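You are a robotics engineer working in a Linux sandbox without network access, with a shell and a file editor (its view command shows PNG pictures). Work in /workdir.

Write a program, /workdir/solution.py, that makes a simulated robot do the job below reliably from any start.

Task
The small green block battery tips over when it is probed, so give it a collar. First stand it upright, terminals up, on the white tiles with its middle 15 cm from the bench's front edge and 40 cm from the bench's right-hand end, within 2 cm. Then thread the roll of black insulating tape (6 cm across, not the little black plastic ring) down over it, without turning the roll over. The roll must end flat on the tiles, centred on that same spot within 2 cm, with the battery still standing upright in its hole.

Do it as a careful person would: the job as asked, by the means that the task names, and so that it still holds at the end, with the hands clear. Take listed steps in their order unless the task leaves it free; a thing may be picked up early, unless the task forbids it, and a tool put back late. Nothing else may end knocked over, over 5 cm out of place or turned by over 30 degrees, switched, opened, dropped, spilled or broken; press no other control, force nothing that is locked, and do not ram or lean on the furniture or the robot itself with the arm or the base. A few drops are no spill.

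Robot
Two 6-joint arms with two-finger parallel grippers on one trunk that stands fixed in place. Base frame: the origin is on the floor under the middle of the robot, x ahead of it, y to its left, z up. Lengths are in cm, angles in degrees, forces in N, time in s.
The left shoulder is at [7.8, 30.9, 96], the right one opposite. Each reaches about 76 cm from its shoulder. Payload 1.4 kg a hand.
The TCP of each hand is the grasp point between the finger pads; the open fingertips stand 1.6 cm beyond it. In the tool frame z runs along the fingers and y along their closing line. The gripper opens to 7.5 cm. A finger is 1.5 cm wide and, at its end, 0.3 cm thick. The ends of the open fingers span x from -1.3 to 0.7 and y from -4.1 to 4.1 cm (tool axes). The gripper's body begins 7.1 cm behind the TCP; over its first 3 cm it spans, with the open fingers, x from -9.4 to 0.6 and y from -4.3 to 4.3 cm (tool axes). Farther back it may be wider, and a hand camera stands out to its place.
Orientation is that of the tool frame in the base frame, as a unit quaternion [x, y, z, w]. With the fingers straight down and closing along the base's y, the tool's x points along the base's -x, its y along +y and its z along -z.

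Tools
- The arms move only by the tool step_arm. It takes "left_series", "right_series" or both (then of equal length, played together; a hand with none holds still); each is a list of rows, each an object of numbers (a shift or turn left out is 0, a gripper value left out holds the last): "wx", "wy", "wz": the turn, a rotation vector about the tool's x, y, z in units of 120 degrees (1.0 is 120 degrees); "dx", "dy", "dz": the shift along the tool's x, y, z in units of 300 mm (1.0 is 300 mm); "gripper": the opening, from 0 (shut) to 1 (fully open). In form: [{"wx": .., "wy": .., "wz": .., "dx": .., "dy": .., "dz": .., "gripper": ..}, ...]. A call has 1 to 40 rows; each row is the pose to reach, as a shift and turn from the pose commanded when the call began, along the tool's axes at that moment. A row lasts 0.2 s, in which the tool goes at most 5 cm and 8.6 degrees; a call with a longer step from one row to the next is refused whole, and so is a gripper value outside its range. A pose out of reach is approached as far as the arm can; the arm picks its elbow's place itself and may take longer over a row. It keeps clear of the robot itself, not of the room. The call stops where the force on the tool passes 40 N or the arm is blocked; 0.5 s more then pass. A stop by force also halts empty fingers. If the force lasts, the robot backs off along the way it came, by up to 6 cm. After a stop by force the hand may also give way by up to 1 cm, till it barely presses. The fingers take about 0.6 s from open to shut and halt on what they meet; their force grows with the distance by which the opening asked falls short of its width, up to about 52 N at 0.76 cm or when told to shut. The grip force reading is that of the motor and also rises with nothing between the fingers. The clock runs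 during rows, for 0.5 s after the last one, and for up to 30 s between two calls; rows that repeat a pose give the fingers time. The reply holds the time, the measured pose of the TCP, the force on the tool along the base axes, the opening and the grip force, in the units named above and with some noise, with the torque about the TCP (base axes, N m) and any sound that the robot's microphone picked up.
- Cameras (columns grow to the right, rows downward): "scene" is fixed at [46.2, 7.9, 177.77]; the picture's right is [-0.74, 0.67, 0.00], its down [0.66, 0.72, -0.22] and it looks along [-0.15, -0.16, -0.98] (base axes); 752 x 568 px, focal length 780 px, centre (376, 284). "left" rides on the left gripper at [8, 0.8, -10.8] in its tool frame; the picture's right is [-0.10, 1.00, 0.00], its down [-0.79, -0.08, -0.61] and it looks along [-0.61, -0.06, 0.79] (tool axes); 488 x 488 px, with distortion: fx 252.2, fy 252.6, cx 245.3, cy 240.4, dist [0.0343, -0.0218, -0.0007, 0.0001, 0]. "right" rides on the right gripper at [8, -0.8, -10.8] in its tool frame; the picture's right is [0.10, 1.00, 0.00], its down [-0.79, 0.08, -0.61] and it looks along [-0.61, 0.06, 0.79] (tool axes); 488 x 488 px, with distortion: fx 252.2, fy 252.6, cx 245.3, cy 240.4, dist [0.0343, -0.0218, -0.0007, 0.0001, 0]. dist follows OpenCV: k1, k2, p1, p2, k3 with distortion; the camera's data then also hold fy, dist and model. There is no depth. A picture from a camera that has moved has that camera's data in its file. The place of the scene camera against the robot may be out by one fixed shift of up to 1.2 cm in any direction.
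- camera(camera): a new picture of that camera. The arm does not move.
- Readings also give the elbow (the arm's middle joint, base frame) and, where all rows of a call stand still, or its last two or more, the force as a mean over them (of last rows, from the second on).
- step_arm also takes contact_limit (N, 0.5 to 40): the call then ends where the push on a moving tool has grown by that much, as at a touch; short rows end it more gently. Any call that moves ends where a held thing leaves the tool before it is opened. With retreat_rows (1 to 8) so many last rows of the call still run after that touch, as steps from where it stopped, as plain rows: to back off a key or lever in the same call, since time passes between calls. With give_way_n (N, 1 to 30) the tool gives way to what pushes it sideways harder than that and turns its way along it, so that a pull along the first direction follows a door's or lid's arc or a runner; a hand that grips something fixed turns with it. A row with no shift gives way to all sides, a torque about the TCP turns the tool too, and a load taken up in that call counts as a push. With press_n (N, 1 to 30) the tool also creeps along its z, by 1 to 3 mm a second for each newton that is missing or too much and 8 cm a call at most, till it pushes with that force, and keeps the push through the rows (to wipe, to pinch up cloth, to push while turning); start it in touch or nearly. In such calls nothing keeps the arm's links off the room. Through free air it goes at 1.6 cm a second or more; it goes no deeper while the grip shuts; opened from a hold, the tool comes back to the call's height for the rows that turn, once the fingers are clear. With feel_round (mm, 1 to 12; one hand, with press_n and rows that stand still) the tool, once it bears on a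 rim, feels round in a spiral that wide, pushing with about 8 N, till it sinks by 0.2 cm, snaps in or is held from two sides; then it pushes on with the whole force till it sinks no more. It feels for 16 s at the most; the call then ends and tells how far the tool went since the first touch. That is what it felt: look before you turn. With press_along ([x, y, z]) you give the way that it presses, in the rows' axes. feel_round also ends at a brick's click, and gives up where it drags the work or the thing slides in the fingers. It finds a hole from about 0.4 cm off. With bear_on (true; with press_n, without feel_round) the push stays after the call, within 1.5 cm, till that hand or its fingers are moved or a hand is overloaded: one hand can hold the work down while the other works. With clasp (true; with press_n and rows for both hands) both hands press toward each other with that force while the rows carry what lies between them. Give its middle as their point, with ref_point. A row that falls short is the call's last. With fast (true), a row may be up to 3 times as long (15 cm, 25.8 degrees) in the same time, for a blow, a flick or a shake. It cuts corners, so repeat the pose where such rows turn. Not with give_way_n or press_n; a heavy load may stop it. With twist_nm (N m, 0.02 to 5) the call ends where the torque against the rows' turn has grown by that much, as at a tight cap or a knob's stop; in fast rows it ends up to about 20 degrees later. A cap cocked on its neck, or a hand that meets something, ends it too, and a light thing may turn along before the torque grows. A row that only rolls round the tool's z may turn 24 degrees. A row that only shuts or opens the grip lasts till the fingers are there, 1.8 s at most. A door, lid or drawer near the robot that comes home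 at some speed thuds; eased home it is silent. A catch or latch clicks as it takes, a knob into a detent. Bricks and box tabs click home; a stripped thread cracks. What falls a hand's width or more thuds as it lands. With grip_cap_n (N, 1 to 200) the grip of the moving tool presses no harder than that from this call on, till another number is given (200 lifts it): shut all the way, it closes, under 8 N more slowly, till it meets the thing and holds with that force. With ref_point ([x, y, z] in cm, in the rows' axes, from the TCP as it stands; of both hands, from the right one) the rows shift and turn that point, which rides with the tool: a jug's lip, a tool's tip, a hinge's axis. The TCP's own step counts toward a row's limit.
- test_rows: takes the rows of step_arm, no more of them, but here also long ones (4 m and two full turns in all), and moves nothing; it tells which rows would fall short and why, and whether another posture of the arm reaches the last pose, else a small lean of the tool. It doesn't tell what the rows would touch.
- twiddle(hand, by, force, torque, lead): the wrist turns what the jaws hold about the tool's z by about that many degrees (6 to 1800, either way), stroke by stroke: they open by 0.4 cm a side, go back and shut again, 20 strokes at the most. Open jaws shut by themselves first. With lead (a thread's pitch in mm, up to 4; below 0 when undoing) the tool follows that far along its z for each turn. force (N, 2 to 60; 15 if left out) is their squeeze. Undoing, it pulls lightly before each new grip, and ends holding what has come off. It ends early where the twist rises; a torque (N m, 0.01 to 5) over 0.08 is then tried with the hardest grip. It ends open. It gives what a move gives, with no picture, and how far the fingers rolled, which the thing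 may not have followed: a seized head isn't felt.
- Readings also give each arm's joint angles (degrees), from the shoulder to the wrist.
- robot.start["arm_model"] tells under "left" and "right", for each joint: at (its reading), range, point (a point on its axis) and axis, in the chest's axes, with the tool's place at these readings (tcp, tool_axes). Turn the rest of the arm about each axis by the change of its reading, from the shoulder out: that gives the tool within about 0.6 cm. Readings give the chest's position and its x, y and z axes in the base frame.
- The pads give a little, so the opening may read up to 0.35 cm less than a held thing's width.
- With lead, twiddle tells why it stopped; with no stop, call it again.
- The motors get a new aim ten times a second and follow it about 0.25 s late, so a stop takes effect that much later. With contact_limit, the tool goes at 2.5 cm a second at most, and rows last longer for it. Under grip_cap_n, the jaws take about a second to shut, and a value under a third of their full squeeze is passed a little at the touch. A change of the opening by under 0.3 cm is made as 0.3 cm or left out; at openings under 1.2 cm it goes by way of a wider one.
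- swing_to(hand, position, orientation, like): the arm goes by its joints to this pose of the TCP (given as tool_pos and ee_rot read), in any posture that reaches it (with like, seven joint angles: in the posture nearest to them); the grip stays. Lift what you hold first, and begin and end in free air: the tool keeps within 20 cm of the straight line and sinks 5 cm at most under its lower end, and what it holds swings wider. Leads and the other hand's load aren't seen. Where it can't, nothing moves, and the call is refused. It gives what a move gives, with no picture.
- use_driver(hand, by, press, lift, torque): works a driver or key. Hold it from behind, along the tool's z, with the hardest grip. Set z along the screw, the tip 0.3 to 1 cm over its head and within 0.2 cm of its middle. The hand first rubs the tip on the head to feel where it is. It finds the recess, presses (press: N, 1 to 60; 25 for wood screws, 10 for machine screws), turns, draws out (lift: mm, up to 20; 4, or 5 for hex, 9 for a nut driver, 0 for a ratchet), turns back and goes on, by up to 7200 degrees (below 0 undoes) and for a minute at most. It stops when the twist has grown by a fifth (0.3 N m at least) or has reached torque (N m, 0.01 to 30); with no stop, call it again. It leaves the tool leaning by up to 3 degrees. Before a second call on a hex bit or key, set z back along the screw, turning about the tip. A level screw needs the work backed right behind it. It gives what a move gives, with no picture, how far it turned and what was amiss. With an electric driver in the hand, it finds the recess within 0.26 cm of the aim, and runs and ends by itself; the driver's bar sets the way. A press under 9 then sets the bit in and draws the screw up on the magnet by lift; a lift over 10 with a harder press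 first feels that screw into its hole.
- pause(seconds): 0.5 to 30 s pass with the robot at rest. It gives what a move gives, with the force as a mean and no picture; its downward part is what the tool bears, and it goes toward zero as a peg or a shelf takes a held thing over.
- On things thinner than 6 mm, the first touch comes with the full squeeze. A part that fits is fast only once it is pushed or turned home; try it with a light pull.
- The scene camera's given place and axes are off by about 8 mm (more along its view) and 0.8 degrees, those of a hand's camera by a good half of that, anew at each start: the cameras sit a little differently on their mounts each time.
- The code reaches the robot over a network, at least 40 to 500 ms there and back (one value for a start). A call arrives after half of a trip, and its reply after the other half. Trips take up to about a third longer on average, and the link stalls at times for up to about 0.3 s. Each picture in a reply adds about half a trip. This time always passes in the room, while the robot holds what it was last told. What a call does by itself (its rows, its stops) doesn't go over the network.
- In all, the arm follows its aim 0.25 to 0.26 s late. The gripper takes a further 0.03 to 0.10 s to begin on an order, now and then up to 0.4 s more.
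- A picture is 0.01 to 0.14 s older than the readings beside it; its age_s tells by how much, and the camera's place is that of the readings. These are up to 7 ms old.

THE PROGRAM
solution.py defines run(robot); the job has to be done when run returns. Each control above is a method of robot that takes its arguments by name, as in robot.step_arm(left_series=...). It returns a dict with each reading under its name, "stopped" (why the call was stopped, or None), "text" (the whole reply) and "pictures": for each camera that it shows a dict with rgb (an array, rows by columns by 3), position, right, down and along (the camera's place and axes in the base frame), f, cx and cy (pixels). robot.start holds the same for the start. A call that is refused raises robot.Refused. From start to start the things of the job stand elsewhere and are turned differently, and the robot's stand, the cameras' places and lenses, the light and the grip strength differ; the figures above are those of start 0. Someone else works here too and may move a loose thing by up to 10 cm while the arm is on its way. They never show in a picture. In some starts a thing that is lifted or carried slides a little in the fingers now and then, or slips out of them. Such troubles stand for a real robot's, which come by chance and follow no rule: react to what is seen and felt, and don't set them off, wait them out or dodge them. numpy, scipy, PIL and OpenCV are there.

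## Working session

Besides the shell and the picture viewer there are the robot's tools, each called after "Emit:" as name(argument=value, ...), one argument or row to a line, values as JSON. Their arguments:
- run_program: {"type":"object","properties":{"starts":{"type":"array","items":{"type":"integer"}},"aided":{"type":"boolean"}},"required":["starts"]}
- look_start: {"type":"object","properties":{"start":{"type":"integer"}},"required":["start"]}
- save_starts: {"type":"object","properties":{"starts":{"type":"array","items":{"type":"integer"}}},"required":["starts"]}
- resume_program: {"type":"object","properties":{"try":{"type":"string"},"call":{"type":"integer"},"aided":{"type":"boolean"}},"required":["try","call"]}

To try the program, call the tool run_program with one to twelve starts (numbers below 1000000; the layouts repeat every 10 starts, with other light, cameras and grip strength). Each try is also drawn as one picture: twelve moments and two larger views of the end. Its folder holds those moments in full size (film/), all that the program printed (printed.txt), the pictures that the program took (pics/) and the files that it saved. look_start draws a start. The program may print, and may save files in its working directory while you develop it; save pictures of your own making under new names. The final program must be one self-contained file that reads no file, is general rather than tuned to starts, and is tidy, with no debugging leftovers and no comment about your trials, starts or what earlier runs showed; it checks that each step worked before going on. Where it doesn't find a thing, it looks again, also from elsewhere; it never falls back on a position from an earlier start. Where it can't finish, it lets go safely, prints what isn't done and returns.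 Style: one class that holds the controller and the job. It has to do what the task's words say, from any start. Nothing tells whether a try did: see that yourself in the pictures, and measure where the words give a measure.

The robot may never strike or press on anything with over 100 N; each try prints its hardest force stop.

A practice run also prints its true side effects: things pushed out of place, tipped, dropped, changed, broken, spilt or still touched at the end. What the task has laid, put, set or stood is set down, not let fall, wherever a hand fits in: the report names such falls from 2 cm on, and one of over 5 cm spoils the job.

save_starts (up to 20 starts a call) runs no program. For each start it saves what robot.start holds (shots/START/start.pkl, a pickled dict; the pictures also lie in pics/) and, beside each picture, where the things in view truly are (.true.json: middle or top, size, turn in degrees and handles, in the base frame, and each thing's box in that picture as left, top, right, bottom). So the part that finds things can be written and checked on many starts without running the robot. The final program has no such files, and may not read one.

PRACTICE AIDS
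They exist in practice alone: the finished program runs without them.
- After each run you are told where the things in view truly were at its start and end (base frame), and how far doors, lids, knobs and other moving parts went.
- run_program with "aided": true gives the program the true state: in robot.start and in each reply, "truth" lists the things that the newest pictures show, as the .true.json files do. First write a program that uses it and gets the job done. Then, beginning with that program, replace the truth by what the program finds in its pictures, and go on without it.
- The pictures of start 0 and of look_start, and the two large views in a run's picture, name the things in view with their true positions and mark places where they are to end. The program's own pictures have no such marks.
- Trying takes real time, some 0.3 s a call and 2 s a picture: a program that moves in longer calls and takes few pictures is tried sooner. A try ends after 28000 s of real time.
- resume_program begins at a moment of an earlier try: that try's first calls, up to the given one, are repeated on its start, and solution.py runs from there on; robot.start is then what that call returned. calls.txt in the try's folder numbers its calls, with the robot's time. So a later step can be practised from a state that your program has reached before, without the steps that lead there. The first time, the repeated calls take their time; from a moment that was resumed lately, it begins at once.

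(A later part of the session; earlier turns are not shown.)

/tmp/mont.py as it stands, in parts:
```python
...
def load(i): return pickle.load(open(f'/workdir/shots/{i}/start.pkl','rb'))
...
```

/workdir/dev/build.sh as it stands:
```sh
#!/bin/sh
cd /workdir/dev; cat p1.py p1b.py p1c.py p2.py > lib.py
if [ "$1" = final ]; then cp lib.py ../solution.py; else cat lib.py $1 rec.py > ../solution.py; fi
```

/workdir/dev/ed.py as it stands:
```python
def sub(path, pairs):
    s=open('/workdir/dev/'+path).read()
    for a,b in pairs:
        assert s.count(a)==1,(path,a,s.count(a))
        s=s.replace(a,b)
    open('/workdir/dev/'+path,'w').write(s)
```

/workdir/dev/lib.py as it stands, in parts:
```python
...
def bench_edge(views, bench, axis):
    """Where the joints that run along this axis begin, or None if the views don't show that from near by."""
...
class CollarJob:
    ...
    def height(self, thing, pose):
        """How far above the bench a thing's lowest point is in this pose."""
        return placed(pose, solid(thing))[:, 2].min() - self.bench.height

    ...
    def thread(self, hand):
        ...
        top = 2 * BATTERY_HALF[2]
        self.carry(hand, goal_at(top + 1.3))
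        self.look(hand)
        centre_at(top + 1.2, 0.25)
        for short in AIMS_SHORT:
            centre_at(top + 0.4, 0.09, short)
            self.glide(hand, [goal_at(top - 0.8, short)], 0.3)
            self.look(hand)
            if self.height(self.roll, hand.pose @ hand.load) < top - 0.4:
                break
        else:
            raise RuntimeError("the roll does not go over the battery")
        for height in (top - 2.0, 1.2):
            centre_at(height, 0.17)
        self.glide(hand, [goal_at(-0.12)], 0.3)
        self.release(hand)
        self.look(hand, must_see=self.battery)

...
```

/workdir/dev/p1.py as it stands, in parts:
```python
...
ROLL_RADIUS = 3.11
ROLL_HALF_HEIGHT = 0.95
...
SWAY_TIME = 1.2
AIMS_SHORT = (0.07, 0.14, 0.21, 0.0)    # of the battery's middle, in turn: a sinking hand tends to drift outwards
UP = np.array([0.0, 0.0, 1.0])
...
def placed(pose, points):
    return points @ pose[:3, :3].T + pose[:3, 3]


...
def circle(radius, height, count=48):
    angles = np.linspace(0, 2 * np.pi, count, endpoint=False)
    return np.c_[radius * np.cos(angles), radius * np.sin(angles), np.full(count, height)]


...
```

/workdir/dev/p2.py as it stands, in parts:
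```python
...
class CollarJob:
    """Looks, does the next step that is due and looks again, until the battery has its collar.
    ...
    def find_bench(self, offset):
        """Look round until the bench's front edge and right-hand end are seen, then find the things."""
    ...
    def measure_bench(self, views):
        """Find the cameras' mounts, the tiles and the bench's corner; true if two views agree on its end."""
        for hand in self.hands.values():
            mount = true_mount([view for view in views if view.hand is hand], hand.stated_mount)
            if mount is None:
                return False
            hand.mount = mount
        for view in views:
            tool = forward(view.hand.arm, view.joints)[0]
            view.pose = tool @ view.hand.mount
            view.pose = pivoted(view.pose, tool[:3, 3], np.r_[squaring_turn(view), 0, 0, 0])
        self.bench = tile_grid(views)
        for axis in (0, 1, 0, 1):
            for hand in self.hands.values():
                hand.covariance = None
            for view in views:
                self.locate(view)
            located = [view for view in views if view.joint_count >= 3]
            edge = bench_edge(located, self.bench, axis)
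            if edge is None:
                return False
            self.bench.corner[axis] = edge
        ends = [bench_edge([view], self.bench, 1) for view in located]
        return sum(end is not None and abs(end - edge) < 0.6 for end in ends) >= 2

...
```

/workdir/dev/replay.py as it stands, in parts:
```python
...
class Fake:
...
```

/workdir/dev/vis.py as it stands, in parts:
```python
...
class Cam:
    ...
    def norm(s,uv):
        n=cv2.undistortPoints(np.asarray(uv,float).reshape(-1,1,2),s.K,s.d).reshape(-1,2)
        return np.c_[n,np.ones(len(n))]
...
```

```bash
cd /workdir/dev; python t62.py 032_start219 4 | sed -n 8,18p; cat t49.py | head -30; cat chk.py | head -30
```

```text
view 4 4
   [ 27.63 -42.25  83.06 -42.3 ] len 286 str 0.18 range 0.15-0.53 [-6.05 -6.1 ] True
   [ 38.29  -5.47  38.31 -39.33] len 260 str 0.25 range 0.18-0.62 [-0.01  0.01] True
   [ 30.53 -10.28  30.53 -32.53] len 207 str 0.13 range 0.18-0.85 [-7.77 -7.77] False
   [ 35.12 -13.    60.92 -13.01] len 172 str 0.26 range 0.15-0.52 [ 0.   -0.01] True
   [ 31.22 -38.66  31.21 -56.44] len 160 str 0.22 range 0.18-0.81 [-7.08 -7.09] True
   [ 69.21   3.5   69.3  -77.82] len 155 str 0.08 range 0.07-0.28 [7.71 7.8 ] True
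   [ 35.15 -36.19  55.87 -36.22] len 141 str 0.24 range 0.15-0.54 [ 0.01 -0.02] True
   [ 118.36  -87.04  237.54 -181.68] len 102 str 0.13 range 0.02-0.15 [-4.44 -6.28] False
   [ 27.7  -11.11  33.7  -11.12] len 78 str 0.11 range 0.18-0.65 [1.89 1.88] False
   [ 28.25 -27.96  33.56 -27.97] len 68 str 0.11 range 0.18-0.70 [8.24 8.23] False
from replay import *
import glob
R=pickle.load(open('strength.pkl','rb'));o=[]
for d in sorted(glob.glob('/workdir/runs/01[2-9]_start*')+glob.glob('/workdir/runs/00[89]_start*')):
    if d[-3:]=='217' and '014' not in d: continue
    L=pickle.load(open(d+'/log.pkl','rb'))
    for h in HANDS:
        pics=[q['pictures'][h] for n,k,q in L if h in q.get('pictures',{})];pics=pics[:3]+pics[5::6]
        g=[]
        for p in pics:
            red=make_view(p).image[...,0];dy,dx=np.gradient(red);m=np.hypot(dx,dy);g.append(np.percentile(m,[99.5,99.8]))
        g=np.array(g);j=[r[3]/min(.02*r[2],.18) for r in R if r[0]==d[-3:]+h[0] and r[1]=='joint' and r[2]>5]
        if j:o.append((np.median(j),*np.median(g,axis=0),*g.min(axis=0),*g.max(axis=0)))
o=np.array(sorted(o));print(o[::5]);print(np.corrcoef(o[:,:3].T)[0]);
for k in (1,2):
    c=np.polyfit(np.log(o[:,k]),np.log(o[:,0]),1);print(c,np.std(np.log(o[:,0])-np.polyval(c,np.log(o[:,k]))),np.std(np.log(o[:,0])))
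# chk.py PREFIX... : one line a try, from the last truth in the log (aided runs)
import sys,glob,pickle,numpy as np
G={0:(55.05,1),1:(50.05,-4),2:(45.05,-9),3:(55.05,1),4:(55.05,-9),5:(50.05,-9),6:(50.05,-4),7:(50.05,1),8:(45.05,-4),9:(50.05,1)}
for d in sorted(sum([glob.glob(f'/workdir/runs/{p}_start*') for p in sys.argv[1:]],[])):
    L=pickle.load(open(d+'/log.pkl','rb'));g=np.array(G[int(d.split('start')[1])%10]);last={}
    for n,k,q in L:
        for t in q.get('truth',[]): last[t['name']]=t
    e=min(q[f"{k.get('hand') or ('left' if 'left_series' in k else 'right')}_joint angles"][3] for n,k,q in L if n in('step_arm','swing_to') and 'refused' not in q)
    print(d[-3:],len(L),*[f"{np.linalg.norm(np.array(last[n]['centre'][:2])-g):.1f}/{last[n]['centre'][2]}/t{last[n].get('tilt')}" for n in ('green block battery','insulating tape')],'elbow',e,'refused',sum('refused' in q for n,k,q in L),'bench',[t[:4] for t in open(d+'/trace.txt') if 'find_bench' in t])
```

```bash
cd /workdir/dev; python - <<'E'
from ed import sub
sub('p2.py',[("ends = [bench_edge([view], self.bench, 1) for view in located]","ends = [bench_edge([view], self.bench, 1) for view in views if view.joint_count >= 2]")])
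E
./build.sh dbg.py; cat > t63.py <<'E'
from replay import *
import glob,io,contextlib
G={0:(55.05,1),1:(50.05,-4),2:(45.05,-9),3:(55.05,1),4:(55.05,-9),5:(50.05,-9),6:(50.05,-4),7:(50.05,1),8:(45.05,-4),9:(50.05,1)}
seen=set();ds=[]
for d in sorted(glob.glob('/workdir/runs/0*_start*/log.pkl'),reverse=True):
    s=d.split('start')[1].split('/')[0]
    if int(d[14:17])>=12 and s not in seen: seen.add(s);ds.append((s,d))
for s,d in ds[int(sys.argv[1])::2]:
    L=pickle.load(open(d,'rb'));r=Fake(L);j=CollarJob(r);j.search=j.map_clutter=lambda *a:None
    try:
        with contextlib.redirect_stdout(io.StringIO()): j.find_bench(np.zeros(2))
        print(s,len(r.log),'%.2f'%np.linalg.norm(j.spot[:2]-G[int(s)%10]),flush=True)
    except (End,RuntimeError) as e: print(s,len(r.log),'none',type(e).__name__,flush=True)
E
(timeout 560 python t63.py 0 > o1.txt 2>&1 &); timeout 560 python t63.py 1 > o2.txt 2>&1; sleep 8; cat o1.txt o2.txt | awk '{n++; c[$2]++; if($3=="none"||$3>0.7||$2>13) print} END{print n" replays"; for(k in c) print k" calls:",c[k]}'
```

```text
487 13 0.78
480 18 0.36
472 21 0.11
469 12 none End
467 12 none End
463 12 none End
461 12 none End
217 12 none End
447 12 none End
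433 12 none End
431 12 none End
430 8 none End
426 8 none End
424 8 none End
422 8 none End
420 8 none End
504 18 0.25
475 12 none End
468 12 none End
465 12 none End
462 12 none End
460 12 none End
457 12 none End
437 12 none End
432 12 none End
427 12 none End
428 8 none End
425 8 none End
423 8 none End
421 8 none End
81 replays
8 calls: 9
12 calls: 17
13 calls: 52
18 calls: 2
21 calls: 1
```

Emit:
run_program(
  starts=[1160,1170,1180,1190,1169,1179,1189,1199,1166,1164,1162,1167],
)

```text
start 1160: the program ran to its end; ended at 173 s after 86 calls; force stops 0; side effects: none; picture: runs/033_start1160/film.png
truly, at the start (base frame, cm): green block battery middle [45.4, 1.9, 82.0], turned 59.0 degrees; tiled bench top [83.8, 35.5, 79.6], turned -90.0 degrees; insulating tape middle [43.2, -19.6, 80.5], turned -95.0 degrees; black plastic ring middle [56.6, 7.4, 80.0], turned -90.0 degrees; black test lead middle [68.8, -20.8, 79.9]
truly, at the end (base frame, cm): green block battery middle [55.2, 0.8, 82.0], turned 59.0 degrees; tiled bench top [83.8, 35.5, 79.6], turned -90.0 degrees; insulating tape middle [55.4, 0.8, 80.5], turned -98.0 degrees; black plastic ring middle [56.6, 7.4, 80.0], turned -90.0 degrees
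truly, parts that move: multimeter range dial turns from -120 (shut) to 80 (open) degrees: 0 at the start, 0 to 0 on the way, 0 at the end; multimeter zero knob turns from -90 (shut) to 90 (open) degrees: -60 at the start, -60 to -60 on the way, -60 at the end
Done: the battery stands on its spot, with the roll flat around it.

start 1170: the program ran to its end; ended at 190 s after 85 calls; force stops 0; side effects: none; picture: runs/033_start1170/film.png
truly, at the start (base frame, cm): green block battery middle [45.4, 1.9, 82.0], turned 59.0 degrees; tiled bench top [83.8, 35.5, 79.6], turned -90.0 degrees; insulating tape middle [43.2, -19.6, 80.5], turned -95.0 degrees; black plastic ring middle [56.6, 7.4, 80.0], turned -90.0 degrees; black test lead middle [68.8, -20.8, 79.9]
truly, at the end (base frame, cm): green block battery middle [54.8, 1.0, 82.0], turned 59.0 degrees; tiled bench top [83.8, 35.5, 79.6], turned -90.0 degrees; insulating tape middle [54.7, 1.1, 80.5], turned -95.0 degrees
truly, parts that move: multimeter range dial turns from -120 (shut) to 80 (open) degrees: 0 at the start, 0 to 0 on the way, 0 at the end; multimeter zero knob turns from -90 (shut) to 90 (open) degrees: -60 at the start, -60 to -60 on the way, -60 at the end
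Done: the battery stands on its spot, with the roll flat around it.

start 1180: the program ran to its end; ended at 177 s after 86 calls; force stops 0; side effects: none; picture: runs/033_start1180/film.png
truly, at the start (base frame, cm): green block battery middle [45.4, 1.9, 82.0], turned 59.0 degrees; tiled bench top [83.8, 35.5, 79.6], turned -90.0 degrees; insulating tape middle [43.2, -19.6, 80.5], turned -95.0 degrees; black plastic ring middle [56.6, 7.4, 80.0], turned -90.0 degrees; black test lead middle [68.8, -20.8, 79.9]
truly, at the end (base frame, cm): green block battery middle [54.7, 1.0, 82.0], turned 61.0 degrees; tiled bench top [83.8, 35.5, 79.6], turned -90.0 degrees; insulating tape middle [54.8, 1.0, 80.5], turned -80.0 degrees
truly, parts that move: multimeter range dial turns from -120 (shut) to 80 (open) degrees: 0 at the start, 0 to 0 on the way, 0 at the end; multimeter zero knob turns from -90 (shut) to 90 (open) degrees: -60 at the start, -60 to -60 on the way, -60 at the end
Setback: the roll of tape is no longer as it was.
Done: the battery stands on its spot, with the roll flat around it.

start 1190: the program ran to its end; ended at 166 s after 72 calls; force stops 0; side effects: none; picture: runs/033_start1190/film.png
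truly, at the start (base frame, cm): green block battery middle [45.4, 1.9, 82.0], turned 59.0 degrees; tiled bench top [83.8, 35.5, 79.6], turned -90.0 degrees; insulating tape middle [43.2, -19.6, 80.5], turned -95.0 degrees; black plastic ring middle [56.6, 7.4, 80.0], turned -90.0 degrees
truly, at the end (base frame, cm): green block battery middle [54.8, 0.9, 82.0], turned 59.0 degrees; tiled bench top [83.8, 35.5, 79.6], turned -90.0 degrees; insulating tape middle [54.6, 0.9, 80.5], turned -95.0 degrees
truly, parts that move: multimeter range dial turns from -120 (shut) to 80 (open) degrees: 0 at the start, 0 to 0 on the way, 0 at the end; multimeter zero knob turns from -90 (shut) to 90 (open) degrees: -60 at the start, -60 to -60 on the way, -60 at the end
Done: the battery stands on its spot, with the roll flat around it.

start 1169: the program ran to its end; ended at 191 s after 87 calls; force stops 0; side effects: none; picture: runs/033_start1169/film.png
truly, at the start (base frame, cm): green block battery middle [45.2, 32.5, 82.0], turned 127.0 degrees; insulating tape middle [44.2, 9.0, 80.5], turned 102.0 degrees; black plastic ring middle [51.6, 36.5, 80.0], turned -90.0 degrees; black test probe middle [63.3, 10.1, 80.2], turned 91.0 degrees; red test probe middle [66.9, 8.6, 80.2], turned 87.0 degrees
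truly, at the end (base frame, cm): green block battery middle [49.5, 1.2, 82.0], turned 150.0 degrees; insulating tape middle [49.5, 1.2, 80.5], turned 102.0 degrees; black plastic ring middle [51.6, 36.5, 80.0], turned -90.0 degrees; black test lead middle [63.8, -20.8, 79.9]
truly, parts that move: multimeter range dial turns from -120 (shut) to 80 (open) degrees: 0 at the start, 0 to 0 on the way, 0 at the end; multimeter zero knob turns from -90 (shut) to 90 (open) degrees: -60 at the start, -60 to -60 on the way, -60 at the end
Done: the battery stands on its spot, with the roll flat around it.

start 1179: the program ran to its end; ended at 155 s after 79 calls; force stops 0; side effects: none; picture: runs/033_start1179/film.png
truly, at the start (base frame, cm): green block battery middle [45.2, 32.5, 82.0], turned 127.0 degrees; insulating tape middle [44.2, 9.0, 80.5], turned 102.0 degrees; black plastic ring middle [51.6, 36.5, 80.0], turned -90.0 degrees; black test probe middle [63.3, 10.1, 80.2], turned 91.0 degrees
truly, at the end (base frame, cm): green block battery middle [49.8, 0.9, 82.0], turned 134.0 degrees; insulating tape middle [49.8, 0.8, 80.5], turned 102.0 degrees; black plastic ring middle [51.6, 36.5, 80.0], turned -90.0 degrees; black test lead middle [63.8, -20.8, 79.9]
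truly, parts that move: multimeter range dial turns from -120 (shut) to 80 (open) degrees: 0 at the start, 0 to 0 on the way, 0 at the end; multimeter zero knob turns from -90 (shut) to 90 (open) degrees: -60 at the start, -60 to -60 on the way, -60 at the end
Done: the battery stands on its spot, with the roll flat around it.

start 1189: the program ran to its end; ended at 173 s after 97 calls; force stops 0; side effects: none; picture: runs/033_start1189/film.png
truly, at the start (base frame, cm): green block battery middle [45.2, 32.5, 82.0], turned 127.0 degrees; insulating tape middle [44.2, 9.0, 80.5], turned 102.0 degrees; black plastic ring middle [51.6, 36.5, 80.0], turned -90.0 degrees; black test probe middle [63.3, 10.1, 80.2], turned 91.0 degrees; red test probe middle [66.9, 8.6, 80.2], turned 87.0 degrees
truly, at the end (base frame, cm): green block battery middle [49.9, 1.0, 82.0], turned 135.0 degrees; insulating tape middle [49.9, 1.1, 80.5], turned 105.0 degrees; black plastic ring middle [51.6, 36.5, 80.0], turned -90.0 degrees; black test lead middle [63.8, -20.8, 79.9]
truly, parts that move: multimeter range dial turns from -120 (shut) to 80 (open) degrees: 0 at the start, 0 to 0 on the way, 0 at the end; multimeter zero knob turns from -90 (shut) to 90 (open) degrees: -60 at the start, -60 to -60 on the way, -60 at the end
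Done: the battery stands on its spot, with the roll flat around it.

start 1199: the program ran to its end; ended at 134 s after 69 calls; force stops 0; side effects: none; picture: runs/033_start1199/film.png
truly, at the start (base frame, cm): green block battery middle [45.2, 32.5, 82.0], turned 127.0 degrees; insulating tape middle [44.2, 9.0, 80.5], turned 102.0 degrees; black plastic ring middle [51.6, 36.5, 80.0], turned -90.0 degrees; black test probe middle [63.3, 10.1, 80.2], turned 91.0 degrees
truly, at the end (base frame, cm): green block battery middle [49.7, 0.9, 82.0], turned 135.0 degrees; insulating tape middle [49.8, 0.8, 80.5], turned 102.0 degrees; black plastic ring middle [51.6, 36.5, 80.0], turned -90.0 degrees; black test lead middle [63.8, -20.8, 79.9]
truly, parts that move: multimeter range dial turns from -120 (shut) to 80 (open) degrees: 0 at the start, 0 to 0 on the way, 0 at the end; multimeter zero knob turns from -90 (shut) to 90 (open) degrees: -60 at the start, -60 to -60 on the way, -60 at the end
Done: the battery stands on its spot, with the roll flat around it.

start 1166: the program ran to its end; ended at 181 s after 89 calls; force stops 0; side effects: none; picture: runs/033_start1166/film.png
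truly, at the start (base frame, cm): green block battery middle [45.4, 27.3, 82.0], turned -86.0 degrees; insulating tape middle [41.7, 9.0, 80.5], turned 104.0 degrees; black plastic ring middle [51.6, 31.7, 80.0], turned -90.0 degrees; black test probe middle [63.3, 5.1, 80.2], turned 91.0 degrees; red test probe middle [66.9, 3.6, 80.2], turned 87.0 degrees
truly, at the end (base frame, cm): green block battery middle [49.7, -4.2, 82.0], turned -104.0 degrees; tiled bench top [78.8, 30.5, 79.6], turned -90.0 degrees; insulating tape middle [49.8, -4.2, 80.5], turned 135.0 degrees; black test lead middle [63.8, -25.8, 79.9]; blue test lead middle [66.5, -26.3, 79.9]
truly, parts that move: multimeter range dial turns from -120 (shut) to 80 (open) degrees: 0 at the start, 0 to 0 on the way, 0 at the end; multimeter zero knob turns from -90 (shut) to 90 (open) degrees: -60 at the start, -60 to -60 on the way, -60 at the end
Setback: the roll of tape is no longer as it was.
Done: the battery stands on its spot, with the roll flat around it.

start 1164: the program ran to its end; ended at 147 s after 75 calls; force stops 0; side effects: none; picture: runs/033_start1164/film.png
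truly, at the start (base frame, cm): green block battery middle [51.9, 15.5, 82.0], turned -53.0 degrees; tiled bench top [83.8, 25.5, 79.6], turned -90.0 degrees; insulating tape middle [46.6, -4.1, 80.5], turned -75.0 degrees; black test probe middle [68.3, 0.1, 80.2], turned 91.0 degrees; black plastic ring middle [56.6, 22.6, 80.0], turned -90.0 degrees
truly, at the end (base frame, cm): green block battery middle [54.7, -9.0, 82.0], turned -60.0 degrees; tiled bench top [83.8, 25.5, 79.6], turned -90.0 degrees; insulating tape middle [54.7, -9.0, 80.5], turned -74.0 degrees; black plastic ring middle [56.6, 22.6, 80.0], turned -90.0 degrees
truly, parts that move: multimeter range dial turns from -120 (shut) to 80 (open) degrees: 0 at the start, 0 to 0 on the way, 0 at the end
Done: the battery stands on its spot, with the roll flat around it.

start 1162: the program ran to its end; ended at 160 s after 84 calls; force stops 0; side effects: none; picture: runs/033_start1162/film.png
truly, at the start (base frame, cm): green block battery middle [40.5, 6.6, 82.0], turned -177.0 degrees; insulating tape middle [34.3, -8.2, 80.5], turned -59.0 degrees; black plastic ring middle [40.4, 12.0, 80.0], turned -90.0 degrees; black test probe middle [58.3, 0.1, 80.2], turned 91.0 degrees; black test lead middle [58.8, -30.8, 79.9]; red test probe middle [61.9, -1.4, 80.2], turned 87.0 degrees; blue test lead middle [61.5, -31.3, 79.9]
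truly, at the end (base frame, cm): green block battery middle [44.9, -9.1, 82.0], turned 150.0 degrees; tiled bench top [73.8, 25.5, 79.6], turned -90.0 degrees; insulating tape middle [44.9, -9.1, 80.5], turned -59.0 degrees; black plastic ring middle [40.4, 12.0, 80.0], turned -90.0 degrees; black test lead middle [58.8, -30.8, 79.9]; blue test lead middle [61.5, -31.3, 79.9]; soldering iron cord middle [62.3, 45.3, 80.5]; blue rag middle [67.9, 43.0, 81.0], its own corners [[71.0, 49.2, 79.7], [79.5, 37.4, 81.7], [69.2, 40.5, 83.4], [57.6, 53.6, 80.0]], 27% lying open
truly, parts that move: multimeter range dial turns from -120 (shut) to 80 (open) degrees: 0 at the start, 0 to 0 on the way, 0 at the end; multimeter zero knob turns from -90 (shut) to 90 (open) degrees: -60 at the start, -60 to -60 on the way, -60 at the end
Done: the battery stands on its spot, with the roll flat around it.

start 1167: the program ran to its end; ended at 178 s after 94 calls; force stops 0; side effects: none; picture: runs/033_start1167/film.png
truly, at the start (base frame, cm): green block battery middle [56.0, 4.5, 82.0], turned 17.0 degrees; tiled bench top [78.8, 35.5, 79.6], turned -90.0 degrees; insulating tape middle [54.6, -11.6, 80.5], turned 153.0 degrees; black plastic ring middle [51.6, 16.0, 80.0], turned -90.0 degrees; black test lead middle [63.8, -20.8, 79.9]; blue test lead middle [66.5, -21.3, 79.9]; soldering iron cord middle [67.3, 55.3, 80.5]
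truly, at the end (base frame, cm): green block battery middle [49.8, 1.0, 82.0], turned 46.0 degrees; insulating tape middle [49.7, 1.1, 80.5], turned 137.0 degrees; black plastic ring middle [51.6, 16.0, 80.0], turned -90.0 degrees; black test lead middle [63.8, -20.8, 79.9]
truly, parts that move: multimeter range dial turns from -120 (shut) to 80 (open) degrees: 0 at the start, 0 to 0 on the way, 0 at the end; multimeter zero knob turns from -90 (shut) to 90 (open) degrees: -60 at the start, -60 to -60 on the way, -60 at the end; desoldering pump plunger slides from 0 (shut) to 85 (open) mm: -0 at the start, -0 to -0 on the way, -0 at the end
Setback: the roll of tape is no longer as it was.
Done: the battery stands on its spot, with the roll flat around it.
```

```bash
cd /workdir/dev; python t57.py 33 all | head -16 | cut -c1-100; python audit.py 033 | cut -c1-200; grep -h " B None R held" ../runs/033_*/trace.txt | head; for s in 1189; do grep -v settle ../runs/033_start$s/trace.txt | cut -c1-120 | tail -22; done
```

```text
033_start1160 59 r z 5.81>5.20 est [-0.08  0.02] [ 0.08 -0.01] true [nan nan] [nan nan] ang 31 elbow
033_start1160 70 r z 6.01>5.02 est [-0.06  0.01] [-0.04  0.02] true [nan nan] [nan nan] ang 29 elbow
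033_start1162 70 r z 5.96>4.91 est [-0.03 -0.03] [-0.05 -0.03] true [nan nan] [nan nan] ang -55 elbo
033_start1164 61 r z 5.84>4.66 est [-0.09 -0.09] [-0.11  0.05] true [nan nan] [nan nan] ang -88 elbo
033_start1166 75 r z 5.81>4.78 est [-0.09 -0.00] [-0.00  0.09] true [nan nan] [nan nan] ang 44 elbow
033_start1167 77 r z 5.90>5.03 est [-0.07 -0.03] [-0.00  0.12] true [nan nan] [nan nan] ang 28 elbow
033_start1169 69 l z 6.03>5.02 est [-0.01  0.05] [0.04 0.05] true [nan nan] [nan nan] ang -1 elbow 5
033_start1170 66 r z 5.75>4.68 est [-0.06  0.03] [-0.16  0.14] true [nan nan] [nan nan] ang 31 elbow
033_start1179 63 l z 5.90>4.88 est [-0.04  0.03] [ 0.04 -0.14] true [nan nan] [nan nan] ang -17 elbo
033_start1180 70 r z 5.90>5.01 est [-0.03 -0.05] [ 0.01 -0.15] true [nan nan] [nan nan] ang 32 elbow
033_start1189 65 l z 5.85>5.18 est [-0.06  0.06] [-0.06 -0.14] true [nan nan] [nan nan] ang -16 elbo
033_start1189 72 l z 5.95>5.13 est [-0.18 -0.02] [-0.14  0.04] true [nan nan] [nan nan] ang -16 elbo
033_start1189 77 l z 5.62>5.36 est [-0.24 -0.01] [ 0.39 -0.01] true [nan nan] [nan nan] ang -15 elbo
033_start1189 81 l z 5.96>4.90 est [-0.06 -0.06] [-0.11 -0.06] true [nan nan] [nan nan] ang -16 elbo
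033_start1190 56 r z 5.98>4.61 est [-0.01 -0.03] [-0.22 -0.06] true [nan nan] [nan nan] ang 31 elbow
033_start1199 55 l z 5.69>4.56 est [-0.10 -0.05] [-0.13 -0.03] true [nan nan] [nan nan] ang -17 elbo
160 87 nan [] []
162 85 nan ['51:R slid 0.6@6.2'] []
164 76 nan [] []
166 90 nan ['69:R slid 0.6@6.2'] []
167 95 nan [] []
169 88 nan ['30:B slid 0.4@3.0'] []
170 86 nan [] []
179 80 nan [] []
180 87 nan ['77:R slid 0.9@1.3', '79:R slid 0.7@1.0'] []
189 98 nan ['56:R slid 0.7@5.1'] []
190 73 nan [] []
199 70 nan [] []
[47] look l n3 d0.02/0.1 B [0.11 0.06 2.27] t0 y136 R [-5.55  8.09  0.98] t0 y-0
[50] look l n3 d0.07/0.2 B [0.11 0.06 2.27] t0 y136 R held [-5.57  8.4   2.27] t0.2 in[-0.03 -0.    1.07]
[50] pick left roll of tape h-30 l20 gap 5.99
[51] carry miss [-0.11  0.1  -0.08]
[52] look l n4 d0.14/0.1 B [0.12 0.06 2.27] t0 y136 R held [-0.02  0.12  6.6 ] t0.1 in[-0.01 -0.    1.06]
[53] look l n4 d0.00/0.0 B [0.12 0.06 2.27] t0 y136 R held [-0.01  0.11  6.59] t0.1 in[-0.01 -0.    1.06]
[57] look l n3 d0.09/0.1 B [0.12 0.06 2.27] t0 y136 R held [0.01 0.16 5.14] t0.1 in[ 0.21 -0.01  1.72]
[62] look l n4 d0.03/0.0 B [0.1  0.05 2.27] t0 y136 R held [-0.08  0.04  5.82] t0.1 in[ 0.2  -0.    1.72]
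[65] look l n5 d0.03/0.0 B [0.11 0.05 2.27] t0 y136 R held [0.08 0.13 5.85] t0.3 in[ 0.2  -0.    1.72]
[67] look l n4 d0.09/0.1 B [0.11 0.05 2.27] t0 y136 R held [-0.01 -0.04  5.18] t0.4 in[ 0.2  -0.01  1.72]
[70] look l n4 d0.11/0.1 B [0.05 0.07 2.27] t0 y136 R held [-0.    0.03  5.78] t0.2 in[ 0.21 -0.01  1.72]
[72] look l n4 d0.03/0.0 B [0.03 0.08 2.27] t0 y136 R held [-0.14  0.15  5.95] t0.1 in[ 0.21 -0.    1.72]
[74] look l n4 d0.07/0.1 B [0.03 0.08 2.27] t0 y136 R held [-0.08  0.18  5.13] t0.2 in[ 0.2  -0.    1.72]
[77] look l n4 d0.08/0.1 B [0.03 0.1  2.27] t0 y137 R held [-0.19  0.2   5.62] t0.1 in[ 0.21 -0.    1.72]
[79] look l n3 d0.11/0.1 B [0.03 0.1  2.27] t0 y137 R held [ 0.37 -0.09  5.36] t1.5 in[ 0.2  -0.    1.72]
[81] look l n4 d0.04/0.1 B [0.11 0.08 2.27] t0 y136 R held [0.03 0.06 5.96] t0.2 in[ 0.2  -0.01  1.73]
[83] look l n4 d0.03/0.0 B [0.11 0.08 2.27] t0 y136 R held [-0.01  0.08  4.9 ] t0.1 in[ 0.2  -0.01  1.72]
[86] look l n3 d0.01/0.1 B [0.11 0.08 2.27] t0 y136 R held [0.09 0.15 3.43] t0.1 in[ 0.21 -0.    1.71]
[89] look l n3 d0.04/0.0 B [0.11 0.08 2.27] t0 y136 R held [0.2  0.11 2.27] t0.2 in[ 0.2  -0.    1.72]
[91] look l n2 d0.03/0.1 B [0.11 0.08 2.27] t0 y136 R held [0.12 0.16 0.95] t0.1 in[0.21 0.   1.71]
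[95] look l n5 d0.04/0.2 B [0.11 0.08 2.27] t0 y136 R [0.13 0.15 0.96] t0 y-0
[96] look l n5 d0.00/0.0 B [0.13 0.15 2.28] t0 y140 R [0.13 0.15 0.96] t0 y-0/workdir/dev/t57.py:32: RuntimeWarning: Mean of empty slice.
  E=np.array([a[3]-a[2] for d,a,b in rows]);E=E[~np.isnan(E[:,0])];print('true-est',len(E),E.mean(0),E.std(0))
numpy/_core/_methods.py:136: RuntimeWarning: invalid value encountered in divide
  ret = um.true_divide(
numpy/_core/_methods.py:222: RuntimeWarning: Degrees of freedom <= 0 for slice
  ret = _var(a, axis=axis, dtype=dtype, out=out, ddof=ddof,
numpy/_core/_methods.py:180: RuntimeWarning: invalid value encountered in divide
  arrmean = um.true_divide(arrmean, div, out=arrmean,
numpy/_core/_methods.py:211: RuntimeWarning: invalid value encountered in divide
  ret = um.true_divide(
numpy/_core/fromnumeric.py:3860: RuntimeWarning: Mean of empty slice.
  return _methods._mean(a, axis=axis, dtype=dtype,
numpy/_core/_methods.py:144: RuntimeWarning: invalid value encountered in scalar divide
  ret = ret.dtype.type(ret / rcount)
```

```bash
cd /workdir/dev; cat > t64.py <<'E'
import re,glob,pickle,os,sys
import numpy as np
np.set_printoptions(precision=2,suppress=True,linewidth=200,floatmode='fixed')
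A=[]
for d in sorted(glob.glob('/workdir/runs/0*_start*')):
    if not os.path.exists(d+'/trace.txt') or not os.path.exists(d+'/log.pkl') or int(d[14:17])<8: continue
    T=open(d+'/trace.txt').read().splitlines();L=pickle.load(open(d+'/log.pkl','rb'));pz=None
    for l in T:
        m=re.match(r'\[(\d+)\] look (.) n(\d).* B \[(.*?)\] t\d+ y(-?\d+) R held \[(.*?)\] t([\d.]+)',l)
        if not m: pz=None;continue
        i=int(m[1])-1;b=np.array(m[4].split(),float);r=np.array(m[6].split(),float)
        if pz and 5.55<pz<6.3 and L[i-1][0]=='step_arm' and np.linalg.norm((r-b)[:2])<1 and r[2]<pz+.05:
            tr={t['name'][0]:t for t in L[i][2].get('truth') or [] if t['name'] in('green block battery','insulating tape')}
            lab=-1 if len(tr)<2 else 2 if tr['g']['tilt']>3 else int(tr['i']['centre'][2]>84.95)
            A.append((r[2]-.95+3.11*np.sin(np.radians(float(m[7])))-4.54,lab,int(d[14:17])==32))
        pz=r[2]
A=np.array(A)
for name,lab in (('in (truth)',0),('caught (truth)',1),('tilted (truth)',2),('no truth',-1)):
    for shallow in (0,1):
        v=np.sort(A[(A[:,1]==lab)&(A[:,2]==shallow),0]);print(name,'shallow' if shallow else '',len(v),v[(v>-.45)&(v<.03)])
E
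python t64.py
```

```text
in (truth)  140 [-0.43 -0.41 -0.41 -0.39 -0.37 -0.32 -0.27]
in (truth) shallow 95 [-0.45 -0.45 -0.44 -0.43 -0.43 -0.42 -0.42 -0.42 -0.42 -0.40 -0.40 -0.40 -0.39 -0.39 -0.38 -0.37 -0.36 -0.36 -0.36 -0.34 -0.34 -0.34 -0.33 -0.33 -0.32 -0.31 -0.31 -0.30 -0.28 -0.28 -0.25 -0.16 -0.12]
caught (truth)  19 [-0.01 -0.01 -0.01  0.00  0.01  0.01  0.01  0.01  0.01  0.02  0.03]
caught (truth) shallow 39 [-0.00  0.01  0.01  0.02  0.02  0.02  0.03]
tilted (truth)  1 [-0.06]
tilted (truth) shallow 0 []
no truth  56 [-0.44 -0.44 -0.44 -0.41 -0.35 -0.29 -0.25 -0.05 -0.01  0.01  0.02  0.03]
no truth shallow 0 []
```

```bash
cd /workdir/dev; python - <<'E'
from ed import sub
sub('p1.py',[("AIMS_SHORT = (0.07, 0.14, 0.21, 0.0)    #","AIMS_SHORT = (0.07, 0.13, 0.04, 0.19)    #")])
sub('p2.py',[("""            if self.height(self.roll, hand.pose @ hand.load) < top - 0.4:
                break
""","""            underside = placed(hand.pose @ hand.load, circle(ROLL_RADIUS, -ROLL_HALF_HEIGHT))
            if underside[:, 2].max() - self.bench.height < top - 0.17:
                break
""")])
E
./build.sh dbg.py; awk 'length>120{print FILENAME": "FNR": "length}' lib.py; sed -n '/def thread/,/def release/p' p2.py
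```

```text
    def thread(self, hand):
        """Bring the roll over the battery, and lower it by stages, centring it anew at each."""
        def battery_foot():
            if not self.is_on_spot():
                raise RuntimeError("the battery no longer stands on its spot")
            return placed(self.battery.pose, -BATTERY_HALF * UP)

        def goal_at(height, short=0.0):
            centred = self.placing_pose(self.roll, hand.load, UP, battery_foot(), heading, 0)
            return shifted(centred, yawed(heading) @ [-short, 0, height])

        def centre_at(height, tolerance, short=0.0):
            for _ in range(4):
                self.settle(hand, goal_at(height, short), 0.7 * tolerance, 0.2, pace=0.3)
                self.look(hand)
                miss = difference(hand.pose, goal_at(height, short))
                if np.hypot(*miss[3:5]) < tolerance and abs(miss[5]) < 0.3:
                    return

        heading = self.best_placing(hand, UP, battery_foot(), threading=True).heading
        top = 2 * BATTERY_HALF[2]
        self.carry(hand, goal_at(top + 1.3))
        self.look(hand)
        centre_at(top + 1.2, 0.25)
        for short in AIMS_SHORT:
            centre_at(top + 0.4, 0.09, short)
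            self.glide(hand, [goal_at(top - 0.8, short)], 0.3)
            self.look(hand)
            underside = placed(hand.pose @ hand.load, circle(ROLL_RADIUS, -ROLL_HALF_HEIGHT))
            if underside[:, 2].max() - self.bench.height < top - 0.17:
                break
        else:
            raise RuntimeError("the roll does not go over the battery")
        for height in (top - 2.0, 1.2):
            centre_at(height, 0.17)
        self.glide(hand, [goal_at(-0.12)], 0.3)
        self.release(hand)
        self.look(hand, must_see=self.battery)

    def release(self, hand):
```

Emit:
run_program(
  starts=[1200,1201,1202,1203,1204,1205,1206,1207,1208,1209,1210,1219],
)

```text
start 1200: the program ran to its end; ended at 195 s after 77 calls; force stops 0; side effects: none; picture: runs/034_start1200/film.png
truly, at the start (base frame, cm): green block battery middle [45.4, 1.9, 82.0], turned 59.0 degrees; insulating tape middle [43.2, -19.6, 80.5], turned -95.0 degrees; black plastic ring middle [56.6, 7.4, 80.0], turned -90.0 degrees
truly, at the end (base frame, cm): green block battery middle [54.7, 0.8, 82.0], turned 59.0 degrees; tiled bench top [83.8, 35.5, 79.6], turned -90.0 degrees; insulating tape middle [54.7, 0.6, 80.5], turned -96.0 degrees; black plastic ring middle [56.6, 7.4, 80.0], turned -90.0 degrees
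truly, parts that move: multimeter range dial turns from -120 (shut) to 80 (open) degrees: 0 at the start, 0 to 0 on the way, 0 at the end; multimeter zero knob turns from -90 (shut) to 90 (open) degrees: -60 at the start, -60 to -60 on the way, -60 at the end
Done: the battery stands on its spot, with the roll flat around it.

start 1201: the program ran to its end; ended at 174 s after 87 calls; force stops 0; side effects: none; picture: runs/034_start1201/film.png
truly, at the start (base frame, cm): green block battery middle [43.3, 22.8, 82.0], turned -79.0 degrees; insulating tape middle [56.6, 4.9, 80.5], turned 99.0 degrees; black plastic ring middle [51.6, 29.6, 80.0], turned -90.0 degrees; black test probe middle [63.3, 5.1, 80.2], turned 91.0 degrees
truly, at the end (base frame, cm): green block battery middle [49.7, -4.2, 82.0], turned -120.0 degrees; tiled bench top [78.8, 30.5, 79.6], turned -90.0 degrees; insulating tape middle [49.7, -4.2, 80.5], turned 105.0 degrees; black plastic ring middle [51.6, 29.6, 80.0], turned -90.0 degrees; black test lead middle [63.8, -25.8, 79.9]; blue test lead middle [66.5, -26.3, 79.9]
truly, parts that move: multimeter zero knob turns from -90 (shut) to 90 (open) degrees: -60 at the start, -60 to -60 on the way, -60 at the end; multimeter range dial turns from -120 (shut) to 80 (open) degrees: 0 at the start, 0 to 0 on the way, 0 at the end
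Setback: the roll of tape has slipped out of the fingers.
Done: the battery stands on its spot, with the roll flat around it.

start 1202: the program ran to its end; ended at 158 s after 77 calls; force stops 0; side effects: none; picture: runs/034_start1202/film.png
truly, at the start (base frame, cm): green block battery middle [40.5, 6.6, 82.0], turned -177.0 degrees; insulating tape middle [34.3, -8.2, 80.5], turned -59.0 degrees; black plastic ring middle [40.4, 12.0, 80.0], turned -90.0 degrees; black test lead middle [58.8, -30.8, 79.9]; black test probe middle [58.3, 0.1, 80.2], turned 91.0 degrees; soldering iron cord middle [62.3, 45.3, 80.5]; blue test lead middle [61.5, -31.3, 79.9]; red test probe middle [61.9, -1.4, 80.2], turned 87.0 degrees; blue rag middle [67.9, 43.0, 81.0], its own corners [[71.0, 49.2, 79.7], [79.5, 37.4, 81.7], [69.2, 40.5, 83.4], [57.6, 53.6, 80.0]], 27% lying open
truly, at the end (base frame, cm): green block battery middle [44.7, -9.2, 82.0], turned 180.0 degrees; tiled bench top [73.8, 25.5, 79.6], turned -90.0 degrees; insulating tape middle [44.7, -9.2, 80.5], turned -59.0 degrees; black plastic ring middle [40.4, 12.0, 80.0], turned -90.0 degrees; black test lead middle [58.8, -30.8, 79.9]; blue test lead middle [61.5, -31.3, 79.9]; soldering iron cord middle [62.3, 45.3, 80.5]; blue rag middle [67.9, 43.0, 81.0], its own corners [[71.0, 49.2, 79.7], [79.5, 37.4, 81.7], [69.2, 40.5, 83.4], [57.6, 53.6, 80.0]], 27% lying open
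truly, parts that move: multimeter range dial turns from -120 (shut) to 80 (open) degrees: 0 at the start, 0 to 0 on the way, 0 at the end; multimeter zero knob turns from -90 (shut) to 90 (open) degrees: -60 at the start, -60 to -60 on the way, -60 at the end
Done: the battery stands on its spot, with the roll flat around it.

start 1203: the program ran to its end; ended at 193 s after 89 calls; force stops 0; side effects: none; picture: runs/034_start1203/film.png
truly, at the start (base frame, cm): green block battery middle [42.6, 25.2, 82.0], turned -49.0 degrees; tiled bench top [83.8, 35.5, 79.6], turned -90.0 degrees; insulating tape middle [53.0, -13.5, 80.5], turned 96.0 degrees; black plastic ring middle [49.8, 22.0, 80.0], turned -90.0 degrees; black test lead middle [68.8, -20.8, 79.9]
truly, at the end (base frame, cm): green block battery middle [54.6, 0.8, 82.0], turned -50.0 degrees; tiled bench top [83.8, 35.5, 79.6], turned -90.0 degrees; insulating tape middle [54.5, 0.8, 80.5], turned 104.0 degrees; black plastic ring middle [49.8, 22.0, 80.0], turned -90.0 degrees
truly, parts that move: multimeter range dial turns from -120 (shut) to 80 (open) degrees: 0 at the start, 0 to 0 on the way, 0 at the end; multimeter zero knob turns from -90 (shut) to 90 (open) degrees: -60 at the start, -60 to -60 on the way, -60 at the end; desoldering pump plunger slides from 0 (shut) to 85 (open) mm: -0 at the start, -0 to -0 on the way, -0 at the end
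Setback: the roll of tape is no longer as it was.
Done: the battery stands on its spot, with the roll flat around it.

start 1204: the program ran to its end; ended at 215 s after 97 calls; force stops 0; side effects: none; picture: runs/034_start1204/film.png
truly, at the start (base frame, cm): green block battery middle [51.9, 15.5, 82.0], turned -53.0 degrees; insulating tape middle [46.6, -4.1, 80.5], turned -75.0 degrees; black plastic ring middle [56.6, 22.6, 80.0], turned -90.0 degrees; black test probe middle [68.3, 0.1, 80.2], turned 91.0 degrees
truly, at the end (base frame, cm): green block battery middle [54.8, -9.3, 82.0], turned -60.0 degrees; tiled bench top [83.8, 25.5, 79.6], turned -90.0 degrees; insulating tape middle [54.7, -9.3, 80.5], turned -74.0 degrees; black plastic ring middle [56.6, 22.6, 80.0], turned -90.0 degrees
truly, parts that move: multimeter range dial turns from -120 (shut) to 80 (open) degrees: 0 at the start, 0 to 0 on the way, 0 at the end
Done: the battery stands on its spot, with the roll flat around it.

start 1205: the program ran to its end; ended at 164 s after 85 calls; force stops 0; side effects: none; picture: runs/034_start1205/film.png
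truly, at the start (base frame, cm): green block battery middle [51.4, 10.5, 82.0], turned -84.0 degrees; insulating tape middle [45.2, 6.8, 80.5], turned 72.0 degrees; black plastic ring middle [51.6, 30.3, 80.0], turned -90.0 degrees; black test probe middle [63.3, 0.1, 80.2], turned 91.0 degrees; red test probe middle [66.9, -1.4, 80.2], turned 87.0 degrees
truly, at the end (base frame, cm): green block battery middle [49.9, -9.2, 82.0], turned -134.0 degrees; tiled bench top [78.8, 25.5, 79.6], turned -90.0 degrees; insulating tape middle [50.1, -9.2, 80.5], turned 74.0 degrees; black plastic ring middle [51.6, 30.3, 80.0], turned -90.0 degrees; black test lead middle [63.8, -30.8, 79.9]; blue test lead middle [66.5, -31.3, 79.9]; soldering iron cord middle [67.3, 45.3, 80.5]
truly, parts that move: multimeter range dial turns from -120 (shut) to 80 (open) degrees: 0 at the start, 0 to 0 on the way, 0 at the end; multimeter zero knob turns from -90 (shut) to 90 (open) degrees: -60 at the start, -60 to -60 on the way, -60 at the end
Setback: the roll of tape is no longer as it was.
Done: the battery stands on its spot, with the roll flat around it.

start 1206: the program ran to its end; ended at 142 s after 70 calls; force stops 0; side effects: none; picture: runs/034_start1206/film.png
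truly, at the start (base frame, cm): green block battery middle [45.4, 27.3, 82.0], turned -86.0 degrees; insulating tape middle [41.7, 9.0, 80.5], turned 104.0 degrees; black plastic ring middle [51.6, 31.7, 80.0], turned -90.0 degrees; black test probe middle [63.3, 5.1, 80.2], turned 91.0 degrees
truly, at the end (base frame, cm): green block battery middle [49.7, -4.1, 82.0], turned -105.0 degrees; tiled bench top [78.8, 30.5, 79.6], turned -90.0 degrees; insulating tape middle [49.8, -4.3, 80.5], turned 105.0 degrees; black plastic ring middle [51.6, 31.7, 80.0], turned -90.0 degrees; black test lead middle [63.8, -25.8, 79.9]; blue test lead middle [66.5, -26.3, 79.9]
truly, parts that move: multimeter range dial turns from -120 (shut) to 80 (open) degrees: 0 at the start, 0 to 0 on the way, 0 at the end; multimeter zero knob turns from -90 (shut) to 90 (open) degrees: -60 at the start, -60 to -60 on the way, -60 at the end
Done: the battery stands on its spot, with the roll flat around it.

start 1207: the program ran to its end; ended at 184 s after 88 calls; force stops 0; side effects: none; picture: runs/034_start1207/film.png
truly, at the start (base frame, cm): green block battery middle [56.0, 4.5, 82.0], turned 17.0 degrees; tiled bench top [78.8, 35.5, 79.6], turned -90.0 degrees; insulating tape middle [54.6, -11.6, 80.5], turned 153.0 degrees; black plastic ring middle [51.6, 16.0, 80.0], turned -90.0 degrees; black test probe middle [63.3, 10.1, 80.2], turned 91.0 degrees; black test lead middle [63.8, -20.8, 79.9]; red test probe middle [66.9, 8.6, 80.2], turned 87.0 degrees; blue test lead middle [66.5, -21.3, 79.9]
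truly, at the end (base frame, cm): green block battery middle [49.8, 0.7, 82.0], turned 31.0 degrees; insulating tape middle [49.8, 0.7, 80.5], turned 153.0 degrees; black plastic ring middle [51.6, 16.0, 80.0], turned -90.0 degrees; black test lead middle [63.8, -20.8, 79.9]
truly, parts that move: multimeter range dial turns from -120 (shut) to 80 (open) degrees: 0 at the start, 0 to 0 on the way, 0 at the end; multimeter zero knob turns from -90 (shut) to 90 (open) degrees: -60 at the start, -60 to -60 on the way, -60 at the end; desoldering pump plunger slides from 0 (shut) to 85 (open) mm: -0 at the start, -0 to -0 on the way, -0 at the end
Done: the battery stands on its spot, with the roll flat around it.

start 1208: the program ran to its end; ended at 147 s after 69 calls; force stops 0; side effects: none; picture: runs/034_start1208/film.png
truly, at the start (base frame, cm): green block battery middle [32.9, 2.8, 82.0], turned -7.0 degrees; tiled bench top [73.8, 30.5, 79.6], turned -90.0 degrees; insulating tape middle [39.6, -11.1, 80.5], turned 120.0 degrees; black plastic ring middle [51.4, 17.0, 80.0], turned -90.0 degrees; black test lead middle [58.8, -25.8, 79.9]; black test probe middle [58.3, 5.1, 80.2], turned 91.0 degrees; blue test lead middle [61.5, -26.3, 79.9]; red test probe middle [61.9, 3.6, 80.2], turned 87.0 degrees
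truly, at the end (base frame, cm): green block battery middle [44.6, -3.9, 82.0], turned -15.0 degrees; tiled bench top [73.8, 30.5, 79.6], turned -90.0 degrees; insulating tape middle [44.7, -4.0, 80.5], turned 120.0 degrees; black plastic ring middle [51.4, 17.0, 80.0], turned -90.0 degrees; black test lead middle [58.8, -25.8, 79.9]; blue test lead middle [61.5, -26.3, 79.9]; soldering iron cord middle [62.3, 50.3, 80.5]
truly, parts that move: multimeter range dial turns from -120 (shut) to 80 (open) degrees: 0 at the start, 0 to 0 on the way, 0 at the end; multimeter zero knob turns from -90 (shut) to 90 (open) degrees: -60 at the start, -60 to -60 on the way, -60 at the end
Done: the battery stands on its spot, with the roll flat around it.

start 1209: the program ran to its end; ended at 192 s after 85 calls; force stops 0; side effects: none; picture: runs/034_start1209/film.png
truly, at the start (base frame, cm): green block battery middle [45.2, 32.5, 82.0], turned 127.0 degrees; tiled bench top [78.8, 35.5, 79.6], turned -90.0 degrees; insulating tape middle [44.2, 9.0, 80.5], turned 102.0 degrees; black plastic ring middle [51.6, 36.5, 80.0], turned -90.0 degrees; black test probe middle [63.3, 10.1, 80.2], turned 91.0 degrees
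truly, at the end (base frame, cm): green block battery middle [49.6, 1.0, 82.0], turned 135.0 degrees; tiled bench top [78.8, 35.5, 79.6], turned -90.0 degrees; insulating tape middle [49.6, 0.8, 80.5], turned 104.0 degrees; black plastic ring middle [51.6, 36.5, 80.0], turned -90.0 degrees; black test lead middle [63.8, -20.8, 79.9]
truly, parts that move: multimeter range dial turns from -120 (shut) to 80 (open) degrees: 0 at the start, 0 to 0 on the way, 0 at the end; multimeter zero knob turns from -90 (shut) to 90 (open) degrees: -60 at the start, -60 to -60 on the way, -60 at the end
Setback: the roll of tape is no longer as it was.
Done: the battery stands on its spot, with the roll flat around it.

start 1210: the program ran to its end; ended at 184 s after 89 calls; force stops 0; side effects: none; picture: runs/034_start1210/film.png
truly, at the start (base frame, cm): green block battery middle [45.4, 1.9, 82.0], turned 59.0 degrees; tiled bench top [83.8, 35.5, 79.6], turned -90.0 degrees; insulating tape middle [43.2, -19.6, 80.5], turned -95.0 degrees; black plastic ring middle [56.6, 7.4, 80.0], turned -90.0 degrees; black test lead middle [68.8, -20.8, 79.9]; blue test lead middle [71.5, -21.3, 79.9]
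truly, at the end (base frame, cm): green block battery middle [54.8, 0.7, 82.0], turned 60.0 degrees; tiled bench top [83.8, 35.5, 79.6], turned -90.0 degrees; insulating tape middle [55.0, 0.7, 80.5], turned -104.0 degrees
truly, parts that move: multimeter range dial turns from -120 (shut) to 80 (open) degrees: 0 at the start, 0 to 0 on the way, 0 at the end; multimeter zero knob turns from -90 (shut) to 90 (open) degrees: -60 at the start, -60 to -60 on the way, -60 at the end
Done: the battery stands on its spot, with the roll flat around it.

start 1219: the program ran to its end; ended at 160 s after 79 calls; force stops 0; side effects: none; picture: runs/034_start1219/film.png
truly, at the start (base frame, cm): green block battery middle [45.2, 32.5, 82.0], turned 127.0 degrees; insulating tape middle [44.2, 9.0, 80.5], turned 102.0 degrees; black plastic ring middle [51.6, 36.5, 80.0], turned -90.0 degrees; black test probe middle [63.3, 10.1, 80.2], turned 91.0 degrees
truly, at the end (base frame, cm): green block battery middle [49.7, 0.7, 82.0], turned 135.0 degrees; insulating tape middle [49.7, 0.5, 80.5], turned 104.0 degrees; black plastic ring middle [51.6, 36.5, 80.0], turned -90.0 degrees; black test lead middle [63.8, -20.8, 79.9]
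truly, parts that move: multimeter range dial turns from -120 (shut) to 80 (open) degrees: 0 at the start, 0 to 0 on the way, 0 at the end; multimeter zero knob turns from -90 (shut) to 90 (open) degrees: -60 at the start, -60 to -60 on the way, -60 at the end
Setback: the roll of tape is no longer as it was.
Done: the battery stands on its spot, with the roll flat around it.
```

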